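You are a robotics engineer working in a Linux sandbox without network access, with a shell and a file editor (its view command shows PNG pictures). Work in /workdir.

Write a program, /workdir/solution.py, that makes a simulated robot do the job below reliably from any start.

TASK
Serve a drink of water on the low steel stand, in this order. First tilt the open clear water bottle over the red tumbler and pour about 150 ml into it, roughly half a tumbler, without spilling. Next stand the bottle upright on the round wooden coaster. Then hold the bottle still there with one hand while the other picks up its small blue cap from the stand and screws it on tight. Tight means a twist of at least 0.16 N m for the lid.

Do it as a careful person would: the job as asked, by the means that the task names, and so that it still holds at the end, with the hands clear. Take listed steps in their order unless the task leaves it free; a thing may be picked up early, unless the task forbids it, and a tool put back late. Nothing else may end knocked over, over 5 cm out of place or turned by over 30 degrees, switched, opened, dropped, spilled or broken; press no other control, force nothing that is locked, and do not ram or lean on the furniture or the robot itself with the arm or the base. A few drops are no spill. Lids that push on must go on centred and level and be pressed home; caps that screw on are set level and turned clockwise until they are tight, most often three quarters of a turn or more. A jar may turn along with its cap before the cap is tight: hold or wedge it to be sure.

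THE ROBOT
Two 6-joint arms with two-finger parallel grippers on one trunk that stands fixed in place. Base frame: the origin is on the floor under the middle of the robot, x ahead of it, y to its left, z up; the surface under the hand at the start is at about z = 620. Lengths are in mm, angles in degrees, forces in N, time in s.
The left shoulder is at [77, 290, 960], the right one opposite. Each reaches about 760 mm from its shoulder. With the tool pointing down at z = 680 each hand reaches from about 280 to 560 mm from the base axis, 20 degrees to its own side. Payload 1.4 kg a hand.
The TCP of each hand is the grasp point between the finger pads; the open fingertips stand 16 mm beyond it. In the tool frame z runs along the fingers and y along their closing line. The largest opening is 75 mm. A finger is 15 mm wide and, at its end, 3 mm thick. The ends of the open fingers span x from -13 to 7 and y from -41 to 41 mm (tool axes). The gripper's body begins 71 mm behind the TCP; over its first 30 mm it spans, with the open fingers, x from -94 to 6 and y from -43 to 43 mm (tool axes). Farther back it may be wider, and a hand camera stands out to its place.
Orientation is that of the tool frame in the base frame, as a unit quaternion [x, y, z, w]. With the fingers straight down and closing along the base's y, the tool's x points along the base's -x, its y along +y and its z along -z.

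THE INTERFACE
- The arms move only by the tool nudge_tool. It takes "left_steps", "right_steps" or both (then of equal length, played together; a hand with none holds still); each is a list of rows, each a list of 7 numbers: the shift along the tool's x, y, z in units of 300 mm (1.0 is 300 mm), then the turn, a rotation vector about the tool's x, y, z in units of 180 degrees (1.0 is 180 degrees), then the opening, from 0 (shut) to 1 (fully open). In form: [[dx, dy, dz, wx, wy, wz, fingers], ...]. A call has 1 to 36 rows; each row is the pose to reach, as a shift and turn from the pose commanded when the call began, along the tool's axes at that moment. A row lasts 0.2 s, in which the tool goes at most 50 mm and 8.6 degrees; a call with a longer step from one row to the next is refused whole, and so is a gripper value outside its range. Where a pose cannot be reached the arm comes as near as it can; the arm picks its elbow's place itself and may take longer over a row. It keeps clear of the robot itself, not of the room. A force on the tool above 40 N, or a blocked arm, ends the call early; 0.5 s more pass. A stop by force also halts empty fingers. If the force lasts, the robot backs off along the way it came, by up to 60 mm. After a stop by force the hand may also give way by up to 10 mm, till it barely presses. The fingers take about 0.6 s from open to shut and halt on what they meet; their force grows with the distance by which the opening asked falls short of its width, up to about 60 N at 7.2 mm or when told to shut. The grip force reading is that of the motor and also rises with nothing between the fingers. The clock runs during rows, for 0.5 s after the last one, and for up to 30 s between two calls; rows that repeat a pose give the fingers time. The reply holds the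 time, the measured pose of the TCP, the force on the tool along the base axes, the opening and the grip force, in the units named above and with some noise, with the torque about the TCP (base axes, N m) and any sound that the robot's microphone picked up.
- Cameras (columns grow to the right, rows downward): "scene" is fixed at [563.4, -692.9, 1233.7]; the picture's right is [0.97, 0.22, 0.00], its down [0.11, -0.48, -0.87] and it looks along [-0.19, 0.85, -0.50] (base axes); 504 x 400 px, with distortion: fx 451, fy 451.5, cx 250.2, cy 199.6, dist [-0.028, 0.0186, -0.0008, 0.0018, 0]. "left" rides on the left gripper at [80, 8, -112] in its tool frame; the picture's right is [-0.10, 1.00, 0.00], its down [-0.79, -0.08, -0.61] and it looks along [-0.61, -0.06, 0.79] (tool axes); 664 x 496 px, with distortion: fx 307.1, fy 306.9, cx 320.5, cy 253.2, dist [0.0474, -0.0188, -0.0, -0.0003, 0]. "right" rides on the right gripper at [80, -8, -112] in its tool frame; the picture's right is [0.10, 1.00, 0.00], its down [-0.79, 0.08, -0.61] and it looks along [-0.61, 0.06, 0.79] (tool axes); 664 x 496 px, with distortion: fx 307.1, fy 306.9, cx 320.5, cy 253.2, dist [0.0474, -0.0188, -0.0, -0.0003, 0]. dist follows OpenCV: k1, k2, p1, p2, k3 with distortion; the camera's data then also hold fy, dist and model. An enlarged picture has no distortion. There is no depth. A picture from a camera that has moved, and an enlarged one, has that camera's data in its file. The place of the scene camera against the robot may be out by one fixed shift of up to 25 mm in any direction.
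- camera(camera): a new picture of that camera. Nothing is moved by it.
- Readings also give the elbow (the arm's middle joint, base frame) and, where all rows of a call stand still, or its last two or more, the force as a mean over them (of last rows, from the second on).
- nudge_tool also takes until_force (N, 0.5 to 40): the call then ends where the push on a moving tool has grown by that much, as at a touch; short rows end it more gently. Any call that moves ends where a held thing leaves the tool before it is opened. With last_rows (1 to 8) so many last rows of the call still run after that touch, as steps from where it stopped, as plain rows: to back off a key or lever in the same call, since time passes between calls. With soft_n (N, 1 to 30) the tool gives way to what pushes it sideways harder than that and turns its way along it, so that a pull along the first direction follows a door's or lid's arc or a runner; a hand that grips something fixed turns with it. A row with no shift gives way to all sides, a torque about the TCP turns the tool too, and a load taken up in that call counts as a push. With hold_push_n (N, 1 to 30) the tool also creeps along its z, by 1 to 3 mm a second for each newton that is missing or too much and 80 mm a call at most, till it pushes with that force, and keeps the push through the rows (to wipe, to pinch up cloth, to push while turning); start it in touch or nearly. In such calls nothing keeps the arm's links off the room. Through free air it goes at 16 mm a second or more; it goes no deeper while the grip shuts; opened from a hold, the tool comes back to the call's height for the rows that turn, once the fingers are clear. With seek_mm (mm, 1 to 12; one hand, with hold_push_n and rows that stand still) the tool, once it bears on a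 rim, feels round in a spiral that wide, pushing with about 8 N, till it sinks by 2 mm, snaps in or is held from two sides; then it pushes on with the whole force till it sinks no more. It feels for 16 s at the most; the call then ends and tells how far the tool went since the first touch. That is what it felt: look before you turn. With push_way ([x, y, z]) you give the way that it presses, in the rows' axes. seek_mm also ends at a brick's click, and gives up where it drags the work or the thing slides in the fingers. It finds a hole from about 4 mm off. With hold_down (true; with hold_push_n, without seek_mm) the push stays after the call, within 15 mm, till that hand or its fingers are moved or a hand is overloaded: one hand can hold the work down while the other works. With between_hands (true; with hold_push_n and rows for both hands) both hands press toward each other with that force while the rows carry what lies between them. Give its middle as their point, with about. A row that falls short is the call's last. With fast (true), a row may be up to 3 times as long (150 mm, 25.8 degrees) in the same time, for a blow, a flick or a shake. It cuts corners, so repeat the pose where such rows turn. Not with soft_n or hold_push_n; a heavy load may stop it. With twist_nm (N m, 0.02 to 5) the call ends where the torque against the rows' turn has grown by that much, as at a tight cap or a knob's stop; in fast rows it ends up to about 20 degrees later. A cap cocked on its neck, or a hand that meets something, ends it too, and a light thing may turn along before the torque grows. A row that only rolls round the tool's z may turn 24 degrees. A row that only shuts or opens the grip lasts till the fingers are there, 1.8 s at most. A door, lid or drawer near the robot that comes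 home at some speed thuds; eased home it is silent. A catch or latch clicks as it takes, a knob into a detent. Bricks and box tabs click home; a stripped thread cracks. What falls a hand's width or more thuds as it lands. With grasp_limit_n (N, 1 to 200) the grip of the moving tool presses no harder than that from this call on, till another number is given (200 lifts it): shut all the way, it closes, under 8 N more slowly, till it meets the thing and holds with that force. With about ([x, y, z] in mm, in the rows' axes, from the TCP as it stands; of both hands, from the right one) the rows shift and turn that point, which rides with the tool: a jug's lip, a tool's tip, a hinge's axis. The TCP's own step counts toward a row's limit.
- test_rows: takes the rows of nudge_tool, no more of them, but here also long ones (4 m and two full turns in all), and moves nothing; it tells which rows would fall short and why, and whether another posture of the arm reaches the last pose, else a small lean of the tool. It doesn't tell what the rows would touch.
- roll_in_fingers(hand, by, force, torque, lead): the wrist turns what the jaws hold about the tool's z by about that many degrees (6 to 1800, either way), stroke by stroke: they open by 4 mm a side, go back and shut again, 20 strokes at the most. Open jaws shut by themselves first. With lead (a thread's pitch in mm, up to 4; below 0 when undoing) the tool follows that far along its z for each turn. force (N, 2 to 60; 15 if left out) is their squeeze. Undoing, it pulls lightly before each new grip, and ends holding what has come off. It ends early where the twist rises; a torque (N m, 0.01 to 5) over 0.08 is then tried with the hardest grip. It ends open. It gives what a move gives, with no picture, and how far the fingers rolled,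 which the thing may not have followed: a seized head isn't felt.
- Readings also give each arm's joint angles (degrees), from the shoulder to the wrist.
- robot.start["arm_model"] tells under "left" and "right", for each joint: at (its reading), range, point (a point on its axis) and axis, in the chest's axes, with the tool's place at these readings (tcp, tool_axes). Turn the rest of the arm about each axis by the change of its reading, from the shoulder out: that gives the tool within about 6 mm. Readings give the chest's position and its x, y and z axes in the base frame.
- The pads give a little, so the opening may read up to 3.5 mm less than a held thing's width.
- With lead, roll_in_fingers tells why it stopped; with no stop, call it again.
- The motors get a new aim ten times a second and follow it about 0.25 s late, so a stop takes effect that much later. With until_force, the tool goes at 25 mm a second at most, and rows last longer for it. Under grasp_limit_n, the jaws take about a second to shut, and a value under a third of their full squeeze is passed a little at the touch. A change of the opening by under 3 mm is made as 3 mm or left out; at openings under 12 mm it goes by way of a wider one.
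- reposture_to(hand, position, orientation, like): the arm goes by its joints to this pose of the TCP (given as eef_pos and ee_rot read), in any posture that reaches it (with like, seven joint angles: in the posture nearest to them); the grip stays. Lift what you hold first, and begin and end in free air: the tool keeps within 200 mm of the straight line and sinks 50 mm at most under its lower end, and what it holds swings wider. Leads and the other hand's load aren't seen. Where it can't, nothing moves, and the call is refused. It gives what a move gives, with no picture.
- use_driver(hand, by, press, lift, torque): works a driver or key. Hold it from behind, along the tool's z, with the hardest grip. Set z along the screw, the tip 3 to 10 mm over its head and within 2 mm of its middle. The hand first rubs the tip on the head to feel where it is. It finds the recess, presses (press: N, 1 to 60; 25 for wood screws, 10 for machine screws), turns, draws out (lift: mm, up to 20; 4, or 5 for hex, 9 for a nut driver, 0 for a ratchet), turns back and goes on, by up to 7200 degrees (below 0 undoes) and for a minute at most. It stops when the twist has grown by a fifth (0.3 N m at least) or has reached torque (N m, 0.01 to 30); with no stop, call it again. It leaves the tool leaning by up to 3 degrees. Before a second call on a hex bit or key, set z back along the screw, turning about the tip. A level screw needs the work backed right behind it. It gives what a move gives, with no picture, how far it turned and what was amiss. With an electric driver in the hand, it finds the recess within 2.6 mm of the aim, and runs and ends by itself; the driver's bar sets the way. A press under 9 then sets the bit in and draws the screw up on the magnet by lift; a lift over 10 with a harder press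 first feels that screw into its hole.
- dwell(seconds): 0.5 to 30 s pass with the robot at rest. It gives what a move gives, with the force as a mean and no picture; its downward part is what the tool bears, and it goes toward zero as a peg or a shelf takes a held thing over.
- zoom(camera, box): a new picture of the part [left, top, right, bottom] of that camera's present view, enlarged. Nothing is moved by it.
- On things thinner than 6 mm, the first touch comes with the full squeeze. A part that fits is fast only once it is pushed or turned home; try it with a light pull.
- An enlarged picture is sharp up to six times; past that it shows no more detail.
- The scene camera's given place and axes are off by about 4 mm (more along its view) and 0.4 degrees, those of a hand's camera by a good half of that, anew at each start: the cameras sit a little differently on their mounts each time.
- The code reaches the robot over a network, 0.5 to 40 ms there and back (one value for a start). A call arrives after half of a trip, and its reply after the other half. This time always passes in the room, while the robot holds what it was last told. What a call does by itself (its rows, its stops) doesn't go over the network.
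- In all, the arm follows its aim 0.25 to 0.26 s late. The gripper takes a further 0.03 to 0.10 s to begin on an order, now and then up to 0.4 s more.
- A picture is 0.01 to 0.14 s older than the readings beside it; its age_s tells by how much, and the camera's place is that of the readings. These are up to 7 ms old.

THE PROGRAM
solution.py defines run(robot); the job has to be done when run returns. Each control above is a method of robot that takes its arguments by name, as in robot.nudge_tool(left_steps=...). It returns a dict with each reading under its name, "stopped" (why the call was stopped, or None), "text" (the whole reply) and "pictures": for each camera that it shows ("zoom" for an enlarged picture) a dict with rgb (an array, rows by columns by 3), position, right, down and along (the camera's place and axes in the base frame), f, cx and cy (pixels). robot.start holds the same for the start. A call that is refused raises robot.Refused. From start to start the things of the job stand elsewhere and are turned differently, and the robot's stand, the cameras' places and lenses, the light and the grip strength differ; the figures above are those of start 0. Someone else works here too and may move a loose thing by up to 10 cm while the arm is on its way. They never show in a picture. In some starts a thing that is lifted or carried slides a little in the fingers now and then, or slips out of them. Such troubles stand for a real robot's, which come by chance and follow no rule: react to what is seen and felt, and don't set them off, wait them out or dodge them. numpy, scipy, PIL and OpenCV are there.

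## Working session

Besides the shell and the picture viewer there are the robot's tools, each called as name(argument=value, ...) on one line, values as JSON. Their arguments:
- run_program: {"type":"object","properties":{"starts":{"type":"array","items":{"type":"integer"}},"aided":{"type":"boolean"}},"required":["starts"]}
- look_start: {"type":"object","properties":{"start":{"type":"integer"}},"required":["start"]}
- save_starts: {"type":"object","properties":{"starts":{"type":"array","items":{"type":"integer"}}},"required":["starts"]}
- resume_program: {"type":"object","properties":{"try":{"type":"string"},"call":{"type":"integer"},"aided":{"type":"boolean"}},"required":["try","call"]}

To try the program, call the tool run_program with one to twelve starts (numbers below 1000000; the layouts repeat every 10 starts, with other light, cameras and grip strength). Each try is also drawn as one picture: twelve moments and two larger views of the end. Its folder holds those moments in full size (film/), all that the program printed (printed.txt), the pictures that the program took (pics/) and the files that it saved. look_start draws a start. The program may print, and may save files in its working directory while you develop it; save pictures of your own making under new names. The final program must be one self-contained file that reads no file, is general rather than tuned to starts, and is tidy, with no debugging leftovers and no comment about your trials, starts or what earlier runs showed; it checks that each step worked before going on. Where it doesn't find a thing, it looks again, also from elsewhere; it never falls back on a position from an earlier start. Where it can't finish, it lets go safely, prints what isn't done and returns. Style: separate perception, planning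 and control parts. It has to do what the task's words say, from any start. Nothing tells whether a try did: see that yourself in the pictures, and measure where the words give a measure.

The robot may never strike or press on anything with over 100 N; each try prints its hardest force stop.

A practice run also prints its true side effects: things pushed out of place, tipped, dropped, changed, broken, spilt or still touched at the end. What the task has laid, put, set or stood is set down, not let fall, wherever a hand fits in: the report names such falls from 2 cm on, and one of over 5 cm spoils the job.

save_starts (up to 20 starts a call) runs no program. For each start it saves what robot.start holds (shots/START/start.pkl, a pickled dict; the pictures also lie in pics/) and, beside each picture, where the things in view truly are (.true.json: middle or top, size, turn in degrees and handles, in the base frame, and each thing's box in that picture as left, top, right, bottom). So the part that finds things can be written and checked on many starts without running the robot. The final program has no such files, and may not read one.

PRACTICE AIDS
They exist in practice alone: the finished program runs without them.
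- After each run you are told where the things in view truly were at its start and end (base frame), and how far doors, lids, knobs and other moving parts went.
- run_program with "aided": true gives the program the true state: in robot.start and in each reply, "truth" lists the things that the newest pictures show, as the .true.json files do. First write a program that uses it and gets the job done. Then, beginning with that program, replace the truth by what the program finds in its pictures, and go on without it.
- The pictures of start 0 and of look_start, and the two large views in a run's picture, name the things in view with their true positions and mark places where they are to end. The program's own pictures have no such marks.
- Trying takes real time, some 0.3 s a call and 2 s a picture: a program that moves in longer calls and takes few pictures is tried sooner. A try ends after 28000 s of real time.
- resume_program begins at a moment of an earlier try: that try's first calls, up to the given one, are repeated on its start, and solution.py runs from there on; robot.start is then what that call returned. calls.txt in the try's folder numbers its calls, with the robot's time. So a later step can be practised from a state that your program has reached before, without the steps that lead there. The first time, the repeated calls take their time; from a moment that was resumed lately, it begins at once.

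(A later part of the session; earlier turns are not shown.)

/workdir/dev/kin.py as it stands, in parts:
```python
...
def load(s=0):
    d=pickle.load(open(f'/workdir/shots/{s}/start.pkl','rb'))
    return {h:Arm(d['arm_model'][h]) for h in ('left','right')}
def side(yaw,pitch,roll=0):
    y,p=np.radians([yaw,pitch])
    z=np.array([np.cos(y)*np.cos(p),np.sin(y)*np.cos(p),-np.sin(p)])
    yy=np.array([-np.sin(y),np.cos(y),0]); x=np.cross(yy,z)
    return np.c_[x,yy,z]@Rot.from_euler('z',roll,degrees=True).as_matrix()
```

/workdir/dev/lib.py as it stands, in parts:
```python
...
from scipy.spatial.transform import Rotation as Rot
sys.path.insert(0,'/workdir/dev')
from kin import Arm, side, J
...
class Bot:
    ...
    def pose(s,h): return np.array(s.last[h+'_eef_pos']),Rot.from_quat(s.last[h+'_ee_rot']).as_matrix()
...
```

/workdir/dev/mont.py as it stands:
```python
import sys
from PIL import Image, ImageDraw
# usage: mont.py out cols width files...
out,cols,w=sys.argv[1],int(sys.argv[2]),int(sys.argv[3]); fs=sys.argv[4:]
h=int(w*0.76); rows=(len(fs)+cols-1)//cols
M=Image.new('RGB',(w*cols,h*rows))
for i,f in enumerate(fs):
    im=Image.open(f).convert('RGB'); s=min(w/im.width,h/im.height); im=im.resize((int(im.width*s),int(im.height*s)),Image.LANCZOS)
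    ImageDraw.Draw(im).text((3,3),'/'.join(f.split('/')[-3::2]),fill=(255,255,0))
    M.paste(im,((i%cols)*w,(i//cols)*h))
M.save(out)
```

View /tmp/m.png

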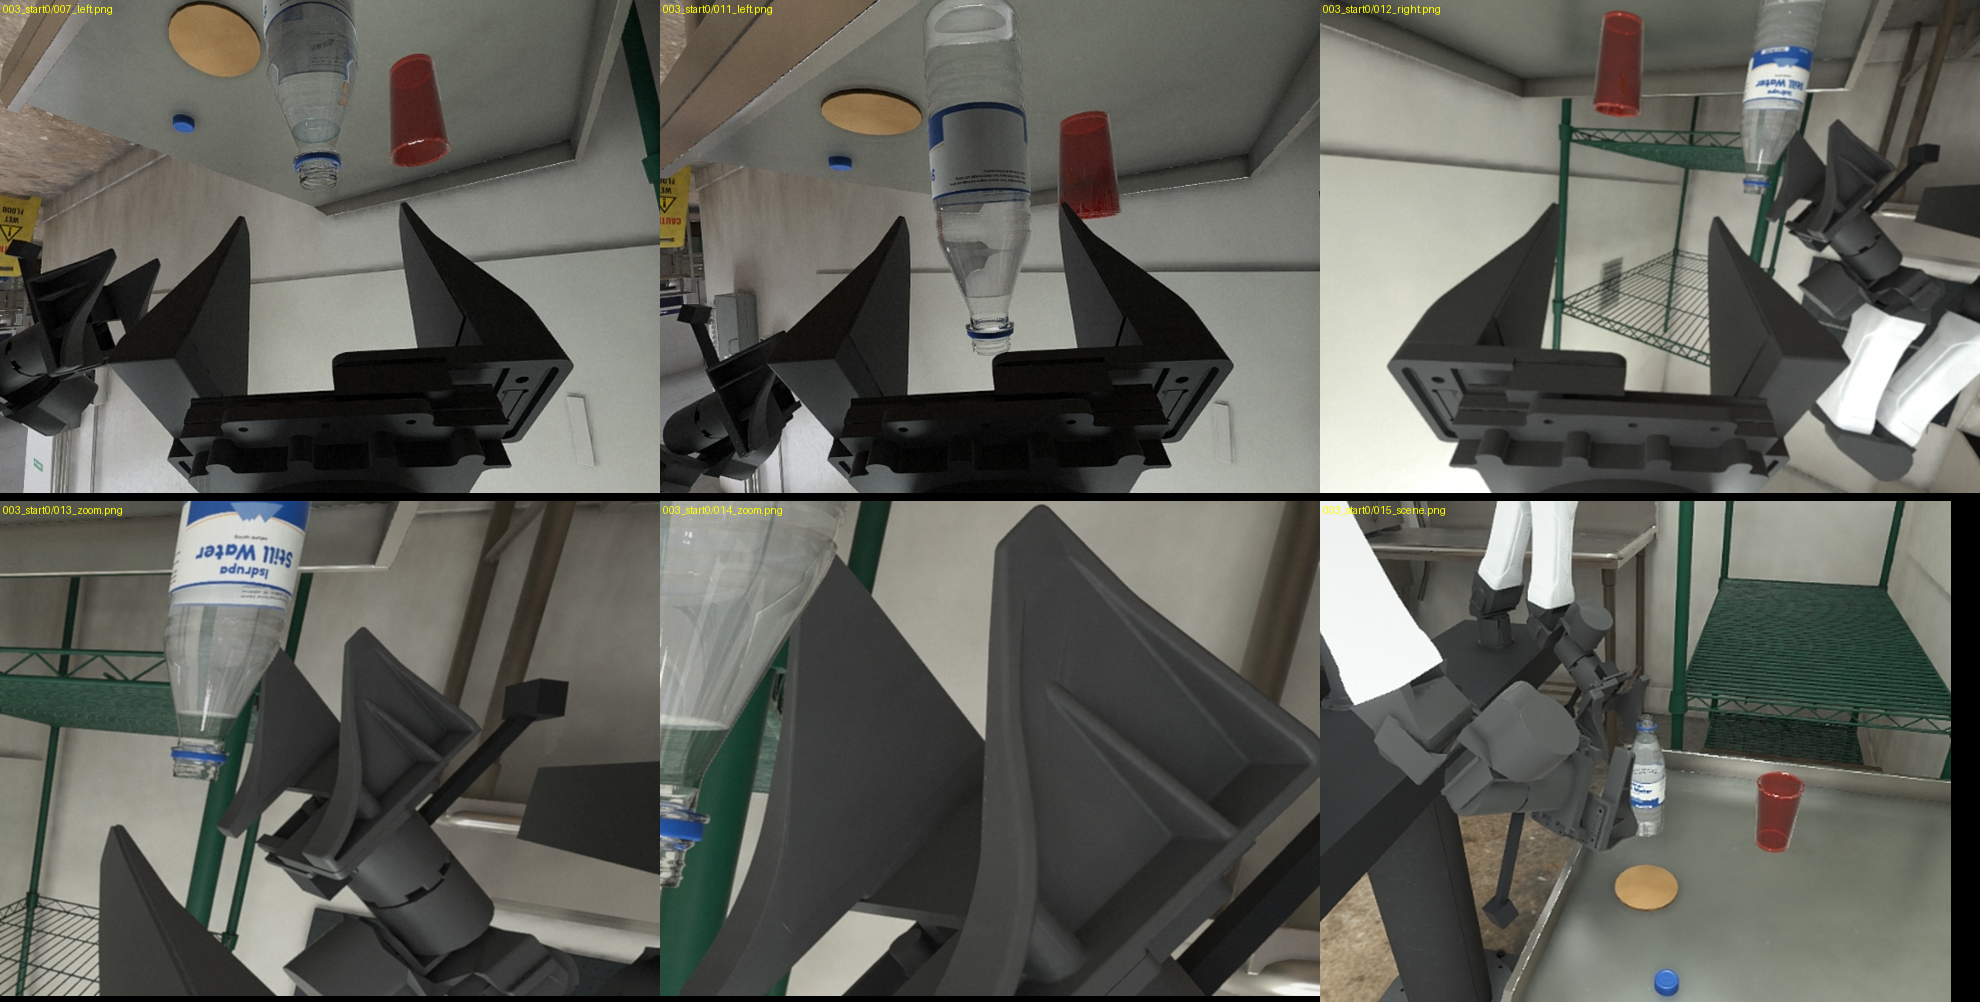

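```bash
cd /workdir; cat > dev/ak.py <<'EOF'
import numpy as np
from scipy.spatial.transform import Rotation as Rot
LIM=np.array([[-148,173],[-88,118],[2,175],[-88,88],[2,178],[-118,118]],float)
UP,FA,FB,L4,TX,TZ,R2=264.,245.,60.,74.,44.,166.3,20.
FORE=np.hypot(FA,FB); FANG=np.arctan2(FB,FA)
def rx(a): c,s=np.cos(a),np.sin(a); return np.array([[1,0,0],[0,c,-s],[0,s,c]])
def ry(a): c,s=np.cos(a),np.sin(a); return np.array([[c,0,s],[0,1,0],[-s,0,c]])
def rz(a): c,s=np.cos(a),np.sin(a); return np.array([[c,-s,0],[s,c,0],[0,0,1]])
def fk(h,q):
    s=1 if h=='left' else -1
    a=np.radians(q); B=rz(-s*a[0]); sh=np.array([60,300*s,960.])+B@[R2,0,0]
    el=sh+B@ry(a[1])@[0,0,UP]; p3=a[1]+a[2]-np.pi/2
    wr=el+B@ry(p3)@[FA,0,FB]; R4=B@ry(p3+a[3]); W=wr+R4@[L4,0,0]
    R=R4@rz(s*(a[4]-np.pi/2))@rx(-s*a[5])@ry(np.pi/2)
    return W+R@[TX,0,TZ],R
def ik(h,p,R):
    s=1 if h=='left' else -1
    W=p-R@[TX,0,TZ]; d=W-[60,300*s,960.]; az=np.arctan2(d[1],d[0]); M=rz(-az)@R@ry(-np.pi/2)
    yaw=np.arcsin(np.clip(M[1,0],-1,1)); pit=np.arctan2(-M[2,0],M[0,0]); roll=np.arctan2(-M[1,2],M[1,1])
    r=np.hypot(d[0],d[1])-R2-L4*np.cos(pit); z=d[2]+L4*np.sin(pit); D=np.hypot(r,z)
    c=(UP**2+D*D-FORE**2)/(2*UP*D)
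    if abs(c)>1: return None
    q2=np.pi/2-np.arctan2(z,r)-np.arccos(c)
    p3=FANG-np.arctan2(z-UP*np.cos(q2),r-UP*np.sin(q2))
    return np.degrees([-s*az,q2,p3-q2+np.pi/2,pit-p3,s*yaw+np.pi/2,-s*roll])
if __name__=='__main__':
    from kin import load
    A=load(3); rng=np.random.default_rng(0); np.set_printoptions(precision=2,suppress=True)
    for h in A:
        for _ in range(4):
            q=rng.uniform([-40,0,40,-80,20,-100],[60,70,150,80,160,100]); p,R=A[h].fk(q); p2,R2_=fk(h,q)
            print(p-p2,np.degrees(Rot.from_matrix(R@R2_.T).as_rotvec()),ik(h,p2,R2_)-q)
EOF
cd dev; python3 ak.py; cd ..
cat > solution.py <<'EOF'
import sys; sys.path.insert(0,'/workdir/dev')
from lib import *
import ak
def run(robot):
    b=Bot(robot); h='left'
    cmd=[*b.pose(h)]
    def send(qs):
        P=[ak.fk(h,q) for q in qs]; p0,R0=cmd
        rows=[[float(x) for x in [*(R0.T@(p-p0)/300),*(Rot.from_matrix(R0.T@R).as_rotvec()/np.pi),1]] for p,R in P]
        b.last=robot.nudge_tool(left_steps=rows); cmd[:]=P[-1]
    def qm(): return ak.ik(h,*b.pose(h))
    np.set_printoptions(precision=2)
    def rep(tag,q): 
        print(tag,'dq',b.q(h)-q,'dp',b.pose(h)[0]-ak.fk(h,q)[0],'F',b.last['left_ft_force'],b.last['left_torque'],b.last['time_s'])
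    q0=ak.ik(h,*cmd); q=ak.ik(h,np.array([560,60,900.]),side(-25,35)); print(q)
    send([q0+(q-q0)*k/16 for k in range(1,17)]); rep('arrive',q)
    b.last=robot.dwell(seconds=2); rep('dwell',q)
    for sg in (1,-1,1,-1):
        send([q-sg*x for x in (1,2,3,3,2.5,2,1.5,1,0.5,0)]); rep(f'from {-sg}',q)
    for sg in (1,-1):
        send([q-sg*x for x in (1,2,3,3,3,0)]); rep(f'step from {-sg}',q)
    for k in range(1,9):
        send([q+0.25*k]); rep(f'creep {k}',q)
    for A in (2,1.5,1.0):
      for sg in (1,-1):
        send([q-sg*x for x in (1,2,3,3,2,1,0)])
        send([q+A*(1-k/10)*(-1)**k for k in range(11)]); rep(f'dither {A} {sg}',q)
      for sg in (1,-1):
        send([q-sg*x for x in (1,2,3,3,2,1,0)])
        send([q+A*(1-k/8)*(-1)**k for k in range(9) for _ in range(2)]); rep(f'slow dither {A} {sg}',q)
    b.last=robot.reposture_to(hand=h,position=[float(x) for x in cmd[0]],orientation=[float(x) for x in Rot.from_matrix(cmd[1]).as_quat()]); rep('repost',q)
EOF
```

```text
[-0.01  0.04 -0.09] [ 0.   -0.01  0.  ] [ 0. -0.  0. -0.  0.  0.]
[ 0.02  0.03 -0.02] [-0.01 -0.01  0.  ] [ 0.  0.  0. -0.  0.  0.]
[-0.01  0.08 -0.05] [-0.01 -0.01 -0.  ] [-0.  0. -0.  0.  0.  0.]
[-0.07  0.03 -0.09] [ 0.01 -0.01 -0.  ] [ 0. -0.  0. -0.  0. -0.]
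[ 0.05  0.09 -0.02] [-0.  0. -0.] [ 0.  0. -0.  0.  0.  0.]
[-0.04 -0.02 -0.03] [-0.  0. -0.] [-0.  0. -0.  0. -0. -0.]
[-0.08 -0.   -0.07] [-0.  0. -0.] [-0. -0.  0. -0.  0. -0.]
[-0.01 -0.03 -0.01] [-0.    0.01 -0.  ] [ 0. -0.  0. -0.  0.  0.]
```

run_program(starts=[0], aided=true)

```text
start 0: the program crashed; ended at 16 s after 7 calls; force stops 0; side effects: none; picture: runs/004_start0/film.png
truly, at the start (base frame, mm): water bottle middle [407.0, 92.0, 726.0], turned -17.0 degrees; tumbler middle [622.0, 100.0, 678.0], turned -149.0 degrees; coaster middle [440.0, -56.0, 622.0], turned -19.0 degrees; lid middle [500.0, -220.0, 626.0], turned 0.0 degrees
truly, at the end (base frame, mm): water bottle middle [407.0, 92.0, 726.0], turned -17.0 degrees; tumbler middle [622.0, 100.0, 678.0], turned -149.0 degrees; coaster middle [440.0, -56.0, 622.0], turned -19.0 degrees; lid middle [500.0, -220.0, 626.0], turned 0.0 degrees
[25.8  31.24 98.84 -5.08 90.66  0.46]
arrive dq [ 0.3  -0.54 -0.34  0.28  0.04  0.24] dp [-0.1 -3.   6.3] F [-0.4, -0.6, 2.8] [0.01, 0.08, 0.04] 3.8
dwell dq [ 0.3  -0.54 -0.34  0.38 -0.06  0.24] dp [-0.1 -2.9  6.3] F [-0.8, -0.2, 0.9] [0.01, 0.05, -0.03] 6.3
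from -1 dq [-0.3  -0.64 -0.34 -0.42 -0.26 -0.36] dp [3.9 0.7 9.7] F [2.3, -1.5, 2.7] [0.04, 0.02, -0.07] 8.8
from 1 dq [0.2  0.96 0.46 0.38 0.24 0.14] dp [ -4.8   0.6 -12.8] F [5.5, -3.9, -2.0] [0.12, 0.1, 0.01] 11.4
from -1 dq [-0.3  -0.54 -0.84  0.18 -0.16 -0.26] dp [ 5.1  0.4 11.2] F [1.2, 0.1, 1.5] [0.01, -0.02, -0.04] 13.9
from 1 dq [0.2  0.86 0.76 0.18 0.14 0.34] dp [ -5.6   0.8 -13.2] F [-2.9, 0.8, -3.0] [-0.04, -0.06, 0.11] 16.5
Traceback (most recent call last):
  File "solution.py", line 21, in run
    send([q-sg*x for x in (1,2,3,3,3,0)]); rep(f'step from {-sg}',q)
    ~~~~^^^^^^^^^^^^^^^^^^^^^^^^^^^^^^^^^
  File "solution.py", line 10, in send
    b.last=robot.nudge_tool(left_steps=rows); cmd[:]=P[-1]
           ~~~~~~~~~~~~~~~~^^^^^^^^^^^^^^^^^
Refused: row 6 steps farther than a row can; nothing moved
```

```bash
cd /workdir; cat $(ls -d runs/* | tail -1)/printed.txt | head -22
```

```text
[25.8  31.24 98.84 -5.08 90.66  0.46]
arrive dq [ 0.3  -0.54 -0.34  0.28  0.04  0.24] dp [-0.1 -3.   6.3] F [-0.4, -0.6, 2.8] [0.01, 0.08, 0.04] 3.8
dwell dq [ 0.3  -0.54 -0.34  0.38 -0.06  0.24] dp [-0.1 -2.9  6.3] F [-0.8, -0.2, 0.9] [0.01, 0.05, -0.03] 6.3
from -1 dq [-0.3  -0.64 -0.34 -0.42 -0.26 -0.36] dp [3.9 0.7 9.7] F [2.3, -1.5, 2.7] [0.04, 0.02, -0.07] 8.8
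from 1 dq [0.2  0.96 0.46 0.38 0.24 0.14] dp [ -4.8   0.6 -12.8] F [5.5, -3.9, -2.0] [0.12, 0.1, 0.01] 11.4
from -1 dq [-0.3  -0.54 -0.84  0.18 -0.16 -0.26] dp [ 5.1  0.4 11.2] F [1.2, 0.1, 1.5] [0.01, -0.02, -0.04] 13.9
from 1 dq [0.2  0.86 0.76 0.18 0.14 0.34] dp [ -5.6   0.8 -13.2] F [-2.9, 0.8, -3.0] [-0.04, -0.06, 0.11] 16.5
Traceback (most recent call last):
  File "solution.py", line 21, in run
    send([q-sg*x for x in (1,2,3,3,3,0)]); rep(f'step from {-sg}',q)
    ~~~~^^^^^^^^^^^^^^^^^^^^^^^^^^^^^^^^^
  File "solution.py", line 10, in send
    b.last=robot.nudge_tool(left_steps=rows); cmd[:]=P[-1]
           ~~~~~~~~~~~~~~~~^^^^^^^^^^^^^^^^^
```

```bash
cd /workdir; cat > solution.py <<'EOF'
import sys; sys.path.insert(0,'/workdir/dev')
from lib import *
import ak
def run(robot):
    b=Bot(robot); h='left'
    cmd=[*b.pose(h)]
    def send(qs):
        P=[ak.fk(h,q) for q in qs]; p0,R0=cmd
        rows=[[float(x) for x in [*(R0.T@(p-p0)/300),*(Rot.from_matrix(R0.T@R).as_rotvec()/np.pi),1]] for p,R in P]
        b.last=robot.nudge_tool(left_steps=rows); cmd[:]=P[-1]
    np.set_printoptions(precision=2)
    def rep(tag,q): 
        print(tag,'dq',b.q(h)-q,'dp',(b.pose(h)[0]-ak.fk(h,q)[0]).round(1))
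    q0=ak.ik(h,*cmd); q=ak.ik(h,np.array([560,60,900.]),side(-25,35)); print(q)
    send([q0+(q-q0)*k/16 for k in range(1,17)]); rep('arrive',q)
    send([q+x for x in (1,2,2,1.5,1,0.5,0)]); rep('above',q)
    for k in range(1,13):
        send([q+0.25*k]); rep(f'creep {k*.25}',q)
    F=np.array([.3,.75,.6,.3,.22,.27])
    for A in (2,1.4):
      for sg in (1,-1):
        send([q-sg*x for x in (1,2,2,1,0)])
        send([q+A*F*(1-k/10)*(-1)**k for k in range(11)]); rep(f'dither {A} {sg}',q)
      for sg in (1,-1):
        send([q-sg*x for x in (1,2,2,1,0)])
        send([q+A*F*(1-k/8)*(-1)**k for k in range(9) for _ in range(2)]); rep(f'slow dither {A} {sg}',q)
    b.last=robot.reposture_to(hand=h,position=[float(x) for x in cmd[0]],orientation=[float(x) for x in Rot.from_matrix(cmd[1]).as_quat()]); rep('repost',q)
    print(b.last['time_s'])
EOF
```

```text
(no output)
```

run_program(starts=[0], aided=true)

```text
start 0: the program crashed; ended at 15 s after 15 calls; force stops 0; side effects: none; picture: runs/005_start0/film.png
truly, at the start (base frame, mm): water bottle middle [407.0, 92.0, 726.0], turned -17.0 degrees; tumbler middle [622.0, 100.0, 678.0], turned -149.0 degrees; coaster middle [440.0, -56.0, 622.0], turned -19.0 degrees; lid middle [500.0, -220.0, 626.0], turned 0.0 degrees
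truly, at the end (base frame, mm): water bottle middle [407.0, 92.0, 726.0], turned -17.0 degrees; tumbler middle [622.0, 100.0, 678.0], turned -149.0 degrees; coaster middle [440.0, -56.0, 622.0], turned -19.0 degrees; lid middle [500.0, -220.0, 626.0], turned 0.0 degrees
[25.8  31.24 98.84 -5.08 90.66  0.46]
arrive dq [ 0.1  -0.64 -0.24  0.28 -0.06  0.34] dp [ 0.1 -2.2  6.9]
above dq [0.3  0.76 0.96 0.08 0.24 0.34] dp [ -6.6   0.2 -14.2]
creep 0.25 dq [0.4  0.76 0.86 0.08 0.24 0.34] dp [ -6.5  -0.2 -13.8]
creep 0.5 dq [0.3  0.86 0.86 0.58 0.44 0.54] dp [ -7.1   1.  -14.9]
creep 0.75 dq [0.6  0.86 0.86 0.48 0.54 0.54] dp [ -8.   -1.1 -14.4]
creep 1.0 dq [0.7  0.86 0.86 0.58 0.64 0.54] dp [ -8.8  -1.7 -15.1]
creep 1.25 dq [0.9  0.86 1.26 0.78 0.84 1.04] dp [-12.3  -1.9 -19.6]
creep 1.5 dq [1.2  0.96 1.36 1.28 1.04 1.04] dp [-14.9  -2.9 -21.3]
creep 1.75 dq [1.4  1.06 1.76 1.38 1.44 1.34] dp [-17.4  -2.5 -25.3]
creep 2.0 dq [1.7  1.26 1.86 1.68 1.84 1.84] dp [-20.4  -3.3 -29.2]
creep 2.25 dq [1.9  1.46 2.16 1.88 1.84 1.94] dp [-23.7  -3.9 -33.7]
creep 2.5 dq [2.1  1.76 2.46 2.18 2.14 2.54] dp [-27.3  -3.6 -39.2]
creep 2.75 dq [2.4  2.06 2.76 2.28 2.34 2.54] dp [-29.8  -4.5 -43.1]
creep 3.0 dq [2.7  2.36 2.86 2.68 2.74 2.84] dp [-33.2  -5.  -48.1]
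Traceback (most recent call last):
  File "solution.py", line 22, in run
    send([q-sg*x for x in (1,2,2,1,0)])
    ~~~~^^^^^^^^^^^^^^^^^^^^^^^^^^^^^^^
  File "solution.py", line 10, in send
    b.last=robot.nudge_tool(left_steps=rows); cmd[:]=P[-1]
           ~~~~~~~~~~~~~~~~^^^^^^^^^^^^^^^^^
Refused: row 1 steps farther than a row can; nothing moved
```

```bash
cd /workdir; python3 - <<'EOF'
s=open('solution.py').read()
s=s.replace("""    for k in range(1,13):
        send([q+0.25*k]); rep(f'creep {k*.25}',q)
""","""    for k in range(5):
        send([q]); rep('same',q)
""").replace("(1,2,2,1,0)","(1,1.5,1.5,1,0.5,0)")
open('solution.py','w').write(s)
EOF
```

```text
(no output)
```

run_program(starts=[0], aided=true)

```text
start 0: the program ran to its end; ended at 51 s after 24 calls; force stops 0; side effects: none; picture: runs/006_start0/film.png
truly, at the start (base frame, mm): water bottle middle [407.0, 92.0, 726.0], turned -17.0 degrees; tumbler middle [622.0, 100.0, 678.0], turned -149.0 degrees; coaster middle [440.0, -56.0, 622.0], turned -19.0 degrees; lid middle [500.0, -220.0, 626.0], turned 0.0 degrees
truly, at the end (base frame, mm): water bottle middle [407.0, 92.0, 726.0], turned -17.0 degrees; tumbler middle [622.0, 100.0, 678.0], turned -149.0 degrees; coaster middle [440.0, -56.0, 622.0], turned -19.0 degrees; lid middle [500.0, -220.0, 626.0], turned 0.0 degrees
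[25.8  31.24 98.84 -5.08 90.66  0.46]
arrive dq [ 0.3  -0.54 -0.44  0.48 -0.06  0.44] dp [-0.4 -3.2  6.2]
above dq [0.4  0.76 0.46 0.18 0.44 0.44] dp [ -4.9  -0.4 -11.6]
same dq [0.3  0.86 0.46 0.18 0.34 0.44] dp [ -4.8  -0.3 -11.7]
same dq [0.3  0.86 0.46 0.18 0.34 0.44] dp [ -4.7  -0.3 -11.6]
same dq [0.3  0.76 0.46 0.18 0.34 0.44] dp [ -4.7  -0.3 -11.5]
same dq [0.3  0.76 0.46 0.18 0.34 0.44] dp [ -4.7  -0.3 -11.5]
same dq [0.3  0.76 0.46 0.18 0.34 0.44] dp [ -4.6  -0.3 -11.4]
dither 2 1 dq [-0.    0.16 -0.24  0.58 -0.06 -0.06] dp [-0.8  0.5 -1.2]
dither 2 -1 dq [-0.    0.26 -0.44  0.28  0.14  0.14] dp [ 1.1 -0.4  0. ]
slow dither 2 1 dq [-0.    0.16 -0.24 -0.12 -0.06 -0.06] dp [ 1.  -0.7  0.2]
slow dither 2 -1 dq [-0.    0.06  0.56 -0.32  0.04 -0.06] dp [-1.3  1.4 -3.3]
dither 1.4 1 dq [ 0.1  -0.14  0.36 -0.02  0.14 -0.06] dp [-1.4  0.7 -0.7]
dither 1.4 -1 dq [-0.    0.56 -0.04  0.08  0.14  0.04] dp [-0.5  1.  -5.3]
slow dither 1.4 1 dq [-0.1   0.16  0.46 -0.02  0.14 -0.06] dp [-1.6  2.2 -4.2]
slow dither 1.4 -1 dq [ 0.1   0.16  0.36 -0.02  0.04 -0.16] dp [-1.6  0.7 -3.5]
repost dq [ 0.1   0.16  0.36 -0.02  0.04 -0.16] dp [-1.6  0.5 -3.6]
51.4
```

```bash
cd /workdir; cat > dev/ctl.py <<'EOF'
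import numpy as np
from scipy.spatial.transform import Rotation as Rot
from ak import *
from kin import side
np.set_printoptions(precision=1,suppress=True,linewidth=200)
BAND=np.array([.3,.72,.48,.3,.28,.3])
def rotvec(R): return Rot.from_matrix(R).as_rotvec()
def rotm(v): return Rot.from_rotvec(v).as_matrix()
def jac(h,q):
    p,R=fk(h,q); Jm=np.zeros((6,6))
    for i in range(6):
        d=np.zeros(6); d[i]=0.01; p2,R2=fk(h,q+d); Jm[:,i]=np.r_[p2-p,np.degrees(rotvec(R2@R.T))]/0.01
    return Jm
class Hand:
    def __init__(s,bot,h):
        s.b=bot; s.h=h; s.read(); s.cmd=s.q.copy(); s.bias=np.zeros(6); s.grip=1.0
    def read(s):
        r=s.b.last; q=np.array(r[s.h+'_joint angles'])[[0,1,3,4,5,6]]; p=np.array(r[s.h+'_eef_pos'])
        Jp=jac(s.h,q)[:3]; s.q=q+Jp.T@np.linalg.solve(Jp@Jp.T+4*np.eye(3),p-fk(s.h,q)[0])
        s.p,s.R=fk(s.h,s.q); s.F=np.array(r.get(s.h+'_mean force',r[s.h+'_ft_force'])); s.T=np.array(r[s.h+'_torque']); s.w=r[s.h+'_grip_width']
    def send(s,cmds,**kw):
        p0,R0=fk(s.h,s.cmd); rows=[]
        for c in cmds:
            p,R=fk(s.h,c); rows.append([float(x) for x in (*(R0.T@(p-p0)/300),*(rotvec(R0.T@R)/np.pi),s.grip)])
        s.b.do('nudge_tool',**{s.h+'_steps':rows},**kw); s.cmd=np.array(cmds[-1])
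        if s.b.last['stopped']: print('STOP',s.b.last['stopped']); s.cmd=s.q+s.bias
    def follow(s,path,learn=True,**kw):
        """path: joint targets, one a row"""
        q0=s.q.copy(); lead=np.clip(s.cmd-s.q-s.bias,-BAND,BAND); prev=s.q; cmds=[]
        for q in path:
            lead=np.clip(lead+5*(q-prev),-BAND,BAND); prev=q; cmds.append(q+s.bias+lead)
        s.send(cmds,**kw)
        if learn and not s.b.last['stopped']:
            e=s.cmd-s.q; moved=(np.abs(s.q-q0)>0.15)&(np.abs(lead)>0.99*BAND)
            s.bias=np.where(moved,s.bias+0.7*(e-lead-s.bias),np.clip(s.bias,e-BAND*1.15,e+BAND*1.15))
    def err(s,p,R): return s.p-p,np.degrees(rotvec(s.R@R.T))
    def line(s,p,R,step=25,turn=5,pivot=np.zeros(3),**kw):
        w=rotvec(R@s.R.T); a=s.p+s.R@pivot; b=p+R@pivot
        n=int(max(1,np.ceil(1.5*np.linalg.norm(p-s.p)/step-0.4),np.ceil(1.5*np.degrees(np.linalg.norm(w))/turn-0.4))); n=min(n,36)
        u=np.arange(1,n+1)/n; u=u*u*(3-2*u)
        s.follow([ik(s.h,a+(b-a)*k-rotm(w*k)@s.R@pivot,rotm(w*k)@s.R) for k in u],**kw)
    def go(s,p,R,tol=1.5,tries=4,tag='',**kw):
        p=np.array(p,float); log=[]
        for i in range(tries):
            s.line(p,R,**kw); e,a=s.err(p,R); log.append(round(float(np.linalg.norm(e)),1))
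            if np.linalg.norm(e)<tol and np.linalg.norm(a)<1: break
        print(tag,s.h,p,'errs',log,a,'F',s.F,s.T.tolist(),'bias',s.bias,'t',s.b.last['time_s'])
    def joint(s,p,R,step=30,**kw):
        p=np.array(p,float); q1=ik(s.h,p,R); q0=s.q; n=2
        assert q1 is not None and (q1>LIM[:,0]).all() and (q1<LIM[:,1]).all(),q1
        while True:
            u=np.arange(n+1)/n; u=u*u*(3-2*u); Q=[q0+(q1-q0)*k for k in u]; P=[fk(s.h,q) for q in Q]
            if all(np.linalg.norm(a[0]-b[0])<step and np.linalg.norm(rotvec(a[1]@b[1].T))<0.11 for a,b in zip(P,P[1:])): break
            n+=1
        for i in range(1,n+1,36): s.follow(Q[i:i+36])
        s.go(p,R,**kw)
    def fingers(s,g,n=4,**kw):
        s.grip=g; s.send([s.cmd]*n,**kw); print('fingers',s.h,s.w,s.b.last[s.h+'_gripper_force'],'F',s.F,s.T.tolist())
class Bot:
    def __init__(s,robot):
        s.r=robot; s.last=robot.start
        if 'left_eef_pos' not in s.last: s.last=robot.dwell(seconds=0.5)
        s.L=Hand(s,'left'); s.Rt=Hand(s,'right'); s.hand={'left':s.L,'right':s.Rt}
    def do(s,name,**kw):
        s.last=getattr(s.r,name)(**kw); s.L.read(); s.Rt.read(); return s.last
    def truth(s,r=None): return {t['name']:t for t in (r or s.last).get('truth',[])}
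    def show(s,r=None):
        for n,t in s.truth(r).items(): print('     ',n,{k:v for k,v in t.items() if k not in('name','size','box')})
    def zoom(s,c,P,half):
        if c=='scene':
            p=s.r.start['pictures']['scene'] if 'scene' in s.r.start.get('pictures',{}) else s.scene
            X=np.array([p['right'],p['down'],p['along']])@(np.array(P)-p['position']); f,cx,cy,W,H=p['f'],p['cx'],p['cy'],504,400
        else:
            h=s.hand[c]; t,Rc=CAM[c]; X=Rc@(h.R.T@(np.array(P)-h.p)-t); f,cx,cy,W,H=307,320.5,253,664,496
        u,v=cx+f*X[0]/X[2],cy+f*X[1]/X[2]; hv=f*half/X[2]; hu=hv*W/H
        return s.r.zoom(camera=c,box=[int(max(0,u-hu)),int(max(0,v-hv)),int(min(W,u+hu)),int(min(H,v+hv))])
CAM={'left':(np.array([80,8,-112.]),np.array([[-0.10,1,0],[-0.79,-0.08,-0.61],[-0.61,-0.06,0.79]])),
     'right':(np.array([80,-8,-112.]),np.array([[0.10,1,0],[-0.79,0.08,-0.61],[-0.61,0.06,0.79]]))}
EOF
cat > dev/search0.py <<'EOF'
from ctl import *
def margin(h,p,R):
    q=ik(h,p,R)
    if q is None: return -99
    return min((q-LIM[:,0]).min(),(LIM[:,1]-q).min(),q[2]-25)
def tilt(az,t):
    a=np.radians(az); return rotm(np.radians(t)*np.array([-np.sin(a),np.cos(a),0]))
def pour_pose(T,az,yaw,t,th=30,g=85):
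    Rb=tilt(az,t); R=Rb@side(yaw,th); d=np.array([np.cos(np.radians(az)),np.sin(np.radians(az)),0])
    z=max(760,620+213*np.cos(np.radians(t))+17*np.sin(np.radians(t))+15)
    lip=np.r_[T,z]-15*d
    return lip-Rb@(d*13+[0,0,213-g]),R
if __name__=='__main__':
  for T in [(622,100),(430,133),(747,146),(701,43),(650,216)]:
    rad=np.degrees(np.arctan2(T[1]-300,T[0]-60)); print(T,round(rad))
    print('     ',' '.join(f'{y:4d}' for y in range(-120,121,15)))
    for az in range(-135,136,15):
        m=[min(margin('left',*pour_pose(T,rad+az,rad+y,t)) for t in (20,40,55,70,85,95)) for y in range(-120,121,15)]
        if max(m)>0: print(f'{az:5d}',' '.join(f'{x:4.0f}' if x>0 else '   .' for x in m))
EOF
cd dev; python3 search0.py
```

```text
(622, 100) -20
      -120 -105  -90  -75  -60  -45  -30  -15    0   15   30   45   60   75   90  105  120
 -135    .    .    .    .   11   25    9    .    .    .    .    .    .    .    .    .    .
 -120    .    .    .    .    7   15   18    8    .    .    .    .    .    .    .    .    .
 -105    .    .    .    .   10   14   18   13    2    .    .    .    .    .    .    .    .
  -90    .    .    .    .   15   23   22   22   10    .    .    .    .    .    .    .    .
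  -75    .    .    .    .    .   26   39   34   27    8    .    .    .    .    .    .    .
  -60    .    .    .    .    .    .    4   35   28   23    8    .    .    .    .    .    .
  -45    .    .    .    .    .    .    .    .    .   21   10    .    .    .    .    .    .
   45    .    .    .    .    .    .   10   21    .    .    .    .    .    .    .    .    .
   60    .    .    .    .    .    .    8   23   28   35    4    .    .    .    .    .    .
   75    .    .    .    .    .    .    .    8   27   34   39   26    .    .    .    .    .
   90    .    .    .    .    .    .    .    .   10   22   22   23   15    .    .    .    .
  105    .    .    .    .    .    .    .    .    2   13   18   14   10    .    .    .    .
  120    .    .    .    .    .    .    .    .    .    8   18   15    7    .    .    .    .
  135    .    .    .    .    .    .    .    .    .    .    9   25   11    .    .    .    .
(430, 133) -24
      -120 -105  -90  -75  -60  -45  -30  -15    0   15   30   45   60   75   90  105  120
 -120    .    .    .    .    5    .    .    .    .    .    .    .    .    .    .    .    .
 -105    .    .    2    7    9   10    .    .    .    .    .    .    .    .    .    .    .
  -90    .    .    3   20   23   22   12    .    .    .    .    .    .    .    .    .    .
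  -75    .    .    4   21   38   43   36   23    .    .    .    .    .    .    .    .    .
  -60    .    .    .   13   32   46   36   29   26    9    .    .    .    .    .    .    .
  -45    .    .    .    .   10   24   35   29   26   21    8    .    .    .    .    .    .
  -30    .    .    .    .    .    9   18   26   26   27   27    9    .    .    .    .    .
  -15    .    .    .    .    .    1   10   15   18   18   14    4    .    .    .    .    .
    0    .    .    .    .    .    1    8   13   14   13    8    1    .    .    .    .    .
   15    .    .    .    .    .    4   14   18   18   15   10    1    .    .    .    .    .
   30    .    .    .    .    .    9   27   27   26   26   18    9    .    .    .    .    .
   45    .    .    .    .    .    .    8   21   26   29   35   24   10    .    .    .    .
   60    .    .    .    .    .    .    .    9   26   29   36   46   32   13    .    .    .
   75    .    .    .    .    .    .    .    .    .   23   36   43   38   21    4    .    .
   90    .    .    .    .    .    .    .    .    .    .   12   22   23   20    3    .    .
  105    .    .    .    .    .    .    .    .    .    .    .   10    9    7    2    .    .
  120    .    .    .    .    .    .    .    .    .    .    .    .    5    .    .    .    .
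(747, 146) -13
      -120 -105  -90  -75  -60  -45  -30  -15    0   15   30   45   60   75   90  105  120
  -75    .    .    .    .    .    .    .    .    2    .    .    .    .    .    .    .    .
   75    .    .    .    .    .    .    .    .    2    .    .    .    .    .    .    .    .
(701, 43) -22
      -120 -105  -90  -75  -60  -45  -30  -15    0   15   30   45   60   75   90  105  120
  -90    .    .    .    .    .    .    .   13    4    .    .    .    .    .    .    .    .
  -75    .    .    .    .    .    .    .    6   18    5    .    .    .    .    .    .    .
  -60    .    .    .    .    .    .    .    .    .    8    .    .    .    .    .    .    .
   60    .    .    .    .    .    .    .    8    .    .    .    .    .    .    .    .    .
   75    .    .    .    .    .    .    .    5   18    6    .    .    .    .    .    .    .
   90    .    .    .    .    .    .    .    .    4   13    .    .    .    .    .    .    .
(650, 216) -8
      -120 -105  -90  -75  -60  -45  -30  -15    0   15   30   45   60   75   90  105  120
 -135    .    .    .    .   11   25    9    .    .    .    .    .    .    .    .    .    .
 -120    .    .    .    .    7   15   18    8    .    .    .    .    .    .    .    .    .
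 -105    .    .    .    .   10   14   18   13    2    .    .    .    .    .    .    .    .
  -90    .    .    .    .   15   23   22   22    9    .    .    .    .    .    .    .    .
  -75    .    .    .    .    .   27   39   34   27    8    .    .    .    .    .    .    .
  -60    .    .    .    .    .    .    5   35   28   23    8    .    .    .    .    .    .
  -45    .    .    .    .    .    .    .    .    .   21   10    .    .    .    .    .    .
   45    .    .    .    .    .    .   10   21    .    .    .    .    .    .    .    .    .
   60    .    .    .    .    .    .    8   23   28   35    5    .    .    .    .    .    .
   75    .    .    .    .    .    .    .    8   27   34   39   27    .    .    .    .    .
   90    .    .    .    .    .    .    .    .    9   22   22   23   15    .    .    .    .
  105    .    .    .    .    .    .    .    .    2   13   18   14   10    .    .    .    .
  120    .    .    .    .    .    .    .    .    .    8   18   15    7    .    .    .    .
  135    .    .    .    .    .    .    .    .    .    .    9   25   11    .    .    .    .
```

```bash
cd /workdir; cat > solution.py <<'EOF'
import sys; sys.path.insert(0,'/workdir/dev')
from ctl import *
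from search0 import *
def run(robot):
    b=Bot(robot); T=b.truth(); B=np.array(T['water bottle']['centre']); U=np.array(T['tumbler']['centre']); L,Rt=b.L,b.Rt
    yaw=np.degrees(np.arctan2(B[1]-300,B[0]-60))
    R=side(yaw,30); G=np.r_[B[:2],712]
    Rt.joint([500,-150,790],side(62,36))
    L.joint(G-R[:,2]*75+[0,0,100],side(yaw,38))
    L.go(G-R[:,2]*90,R)
    robot.camera(camera='left'); b.zoom('left',B+[0,0,-50],70); b.zoom('left',B+[0,0,50],70)
    robot.camera(camera='right'); b.zoom('right',U,75)
    L.go(G-R[:,2]*40,R); robot.camera(camera='left')
    L.go(G,R); b.show(robot.camera(camera='left')); b.zoom('scene',B,150)
    L.fingers(0,n=8,grasp_limit_n=30); b.show(robot.camera(camera='left')); b.zoom('scene',B,150)
    L.go(G+[0,0,100],R); b.show(robot.camera(camera='left'))
    print(b.do('dwell',seconds=2)['text'])
EOF
```

```text
(no output)
```

run_program(starts=[0], aided=true)

```text
start 0: the program ran to its end; ended at 32 s after 35 calls; force stops 0; side effects: water bottle is still touched; picture: runs/007_start0/film.png
truly, at the start (base frame, mm): water bottle middle [407.0, 92.0, 726.0], turned -17.0 degrees; tumbler middle [622.0, 100.0, 678.0], turned -149.0 degrees; coaster middle [440.0, -56.0, 622.0], turned -19.0 degrees; lid middle [500.0, -220.0, 626.0], turned 0.0 degrees
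truly, at the end (base frame, mm): water bottle middle [378.0, 112.0, 727.0], turned -17.0 degrees; tumbler middle [622.0, 100.0, 678.0], turned -149.0 degrees; coaster middle [440.0, -56.0, 622.0], turned -19.0 degrees; lid middle [500.0, -220.0, 626.0], turned 0.0 degrees
1  0.2  0.2  0.1] t 20.2
 left [407.  92. 712.] errs [5.0, 1.0] [-0.2  0.1 -0.1] F [1.3 0.  1.7] [-0.02, -0.06, 0.01] bias [ 0.1 -0.2 -0.   0.2  0.2  0.2] t 22.1
      water bottle {'centre': [410.0, 90.0, 727.0], 'yaw': -17.0, 'tilt': 2, 'foot_top_z': [620.0, 835.0]}
      tumbler {'centre': [622.0, 100.0, 678.0], 'yaw': -149.0, 'tilt': 0, 'foot_top_z': [620.0, 735.0]}
      coaster {'centre': [440.0, -56.0, 622.0], 'yaw': -19.0, 'tilt': 0, 'foot_top_z': [620.0, 625.0]}
      lid {'centre': [500.0, -220.0, 626.0], 'yaw': 0.0, 'tilt': 0, 'foot_top_z': [620.0, 633.0]}
fingers left 59.9 28.8 F [-0.1  0.6  1. ] [0.0, -0.05, -0.06]
      water bottle {'centre': [411.0, 93.0, 727.0], 'yaw': -17.0, 'tilt': 2, 'foot_top_z': [619.0, 835.0]}
      tumbler {'centre': [622.0, 100.0, 678.0], 'yaw': -149.0, 'tilt': 0, 'foot_top_z': [620.0, 735.0]}
      coaster {'centre': [440.0, -56.0, 622.0], 'yaw': -19.0, 'tilt': 0, 'foot_top_z': [620.0, 625.0]}
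      lid {'centre': [500.0, -220.0, 626.0], 'yaw': 0.0, 'tilt': 0, 'foot_top_z': [620.0, 633.0]}
STOP stopped in row 6 (left hand): the held thing left the tool; the commanded pose is now the measured one
 left [407.  92. 812.] errs [8.6, 10.1, 10.2, 9.9] [ 1.1  1.6 -0.1] F [-0.9  0.3 -7. ] [-0.05, -0.23, 0.02] bias [-0.2 -1.1 -0.5 -2.7 -0.1  0.3] t 29.9
      water bottle {'centre': [378.0, 112.0, 727.0], 'yaw': -17.0, 'tilt': 1, 'foot_top_z': [619.0, 835.0]}
      tumbler {'centre': [622.0, 100.0, 678.0], 'yaw': -149.0, 'tilt': 0, 'foot_top_z': [620.0, 735.0]}
      coaster {'centre': [440.0, -56.0, 622.0], 'yaw': -19.0, 'tilt': 0, 'foot_top_z': [620.0, 625.0]}
      lid {'centre': [500.0, -220.0, 626.0], 'yaw': 0.0, 'tilt': 0, 'foot_top_z': [620.0, 633.0]}
time_s: 32.4
left_eef_pos: [401.2, 94.1, 804.3]
left_ee_rot: [0.234, 0.842, -0.129, 0.468]
left_ft_force: [0.4, 0.5, -8.2]
left_mean force: [0.68, 0.45, -7.4]
left_torque: [-0.07, -0.26, 0.02]
left_grip_width: 23.3
left_gripper_force: 30.3
left_joint angles: [31.1, 23.1, 0.0, 148.8, -50.0, 90.1, 0.0]
left_elbow: [165.9, 236.0, 1203.0]
right_eef_pos: [501.3, -149.9, 790.4]
right_ee_rot: [-0.457, 0.764, 0.236, 0.389]
right_ft_force: [0.3, 0.4, -0.5]
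right_mean force: [0.07, 0.14, -0.09]
right_torque: [0.01, -0.02, 0.04]
right_grip_width: 75.1
right_gripper_force: 0.2
right_joint angles: [7.9, 37.3, 0.0, 114.8, -11.2, 48.9, -38.8]
right_elbow: [238.0, -275.0, 1170.0]
chest position: [-0.1, 0.0, 960.1]
chest axes: [[1.0, 0.0, -0.0001], [0.0, 1.0, 0.0], [0.0001, 0.0, 1.0]]
```

```bash
cd /workdir; head -12 runs/007_start0/printed.txt | cut -c1-200; python3 dev/mont.py /tmp/m.png 4 500 $(ls runs/007_start0/pics/*.png | tail -11)
```

```text
 right [ 500. -150.  790.] errs [2.2, 2.7, 0.7] [ 0.2  0.2 -0.1] F [-6.4  0.   2.5] [0.05, -0.1, -0.02] bias [ 0.1 -0.  -0.1 -0.1  0.  -0.1] t 7.0
 left [351.3 125.4 849.5] errs [2.7, 3.2, 2.2, 1.5] [0.  0.1 0.2] F [ 0.9  0.3 -3.5] [-0.06, -0.09, -0.06] bias [-0.   0.4 -0.3 -0.3  0.2  0.1] t 13.4
 left [340.1 132.1 757. ] errs [3.6, 1.8, 1.1] [ 0.2 -0.1 -0.5] F [ 0.7 -1.4  2.3] [0.08, 0.06, -0.02] bias [ 0.   0.1 -0.4 -0.1  0.4  0.3] t 16.7
 left [377.3 109.8 732. ] errs [4.0, 1.6, 2.9, 4.7] [ 0.1  0.7 -0.2] F [0.7 0.7 3.3] [-0.02, 0.0, -0.04] bias [ 0.1 -0.5 -0.1  0.2  0.2  0.1] t 20.2
 left [407.  92. 712.] errs [5.0, 1.0] [-0.2  0.1 -0.1] F [1.3 0.  1.7] [-0.02, -0.06, 0.01] bias [ 0.1 -0.2 -0.   0.2  0.2  0.2] t 22.1
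      water bottle {'centre': [410.0, 90.0, 727.0], 'yaw': -17.0, 'tilt': 2, 'foot_top_z': [620.0, 835.0]}
      tumbler {'centre': [622.0, 100.0, 678.0], 'yaw': -149.0, 'tilt': 0, 'foot_top_z': [620.0, 735.0]}
      coaster {'centre': [440.0, -56.0, 622.0], 'yaw': -19.0, 'tilt': 0, 'foot_top_z': [620.0, 625.0]}
      lid {'centre': [500.0, -220.0, 626.0], 'yaw': 0.0, 'tilt': 0, 'foot_top_z': [620.0, 633.0]}
fingers left 59.9 28.8 F [-0.1  0.6  1. ] [0.0, -0.05, -0.06]
      water bottle {'centre': [411.0, 93.0, 727.0], 'yaw': -17.0, 'tilt': 2, 'foot_top_z': [619.0, 835.0]}
      tumbler {'centre': [622.0, 100.0, 678.0], 'yaw': -149.0, 'tilt': 0, 'foot_top_z': [620.0, 735.0]}
```

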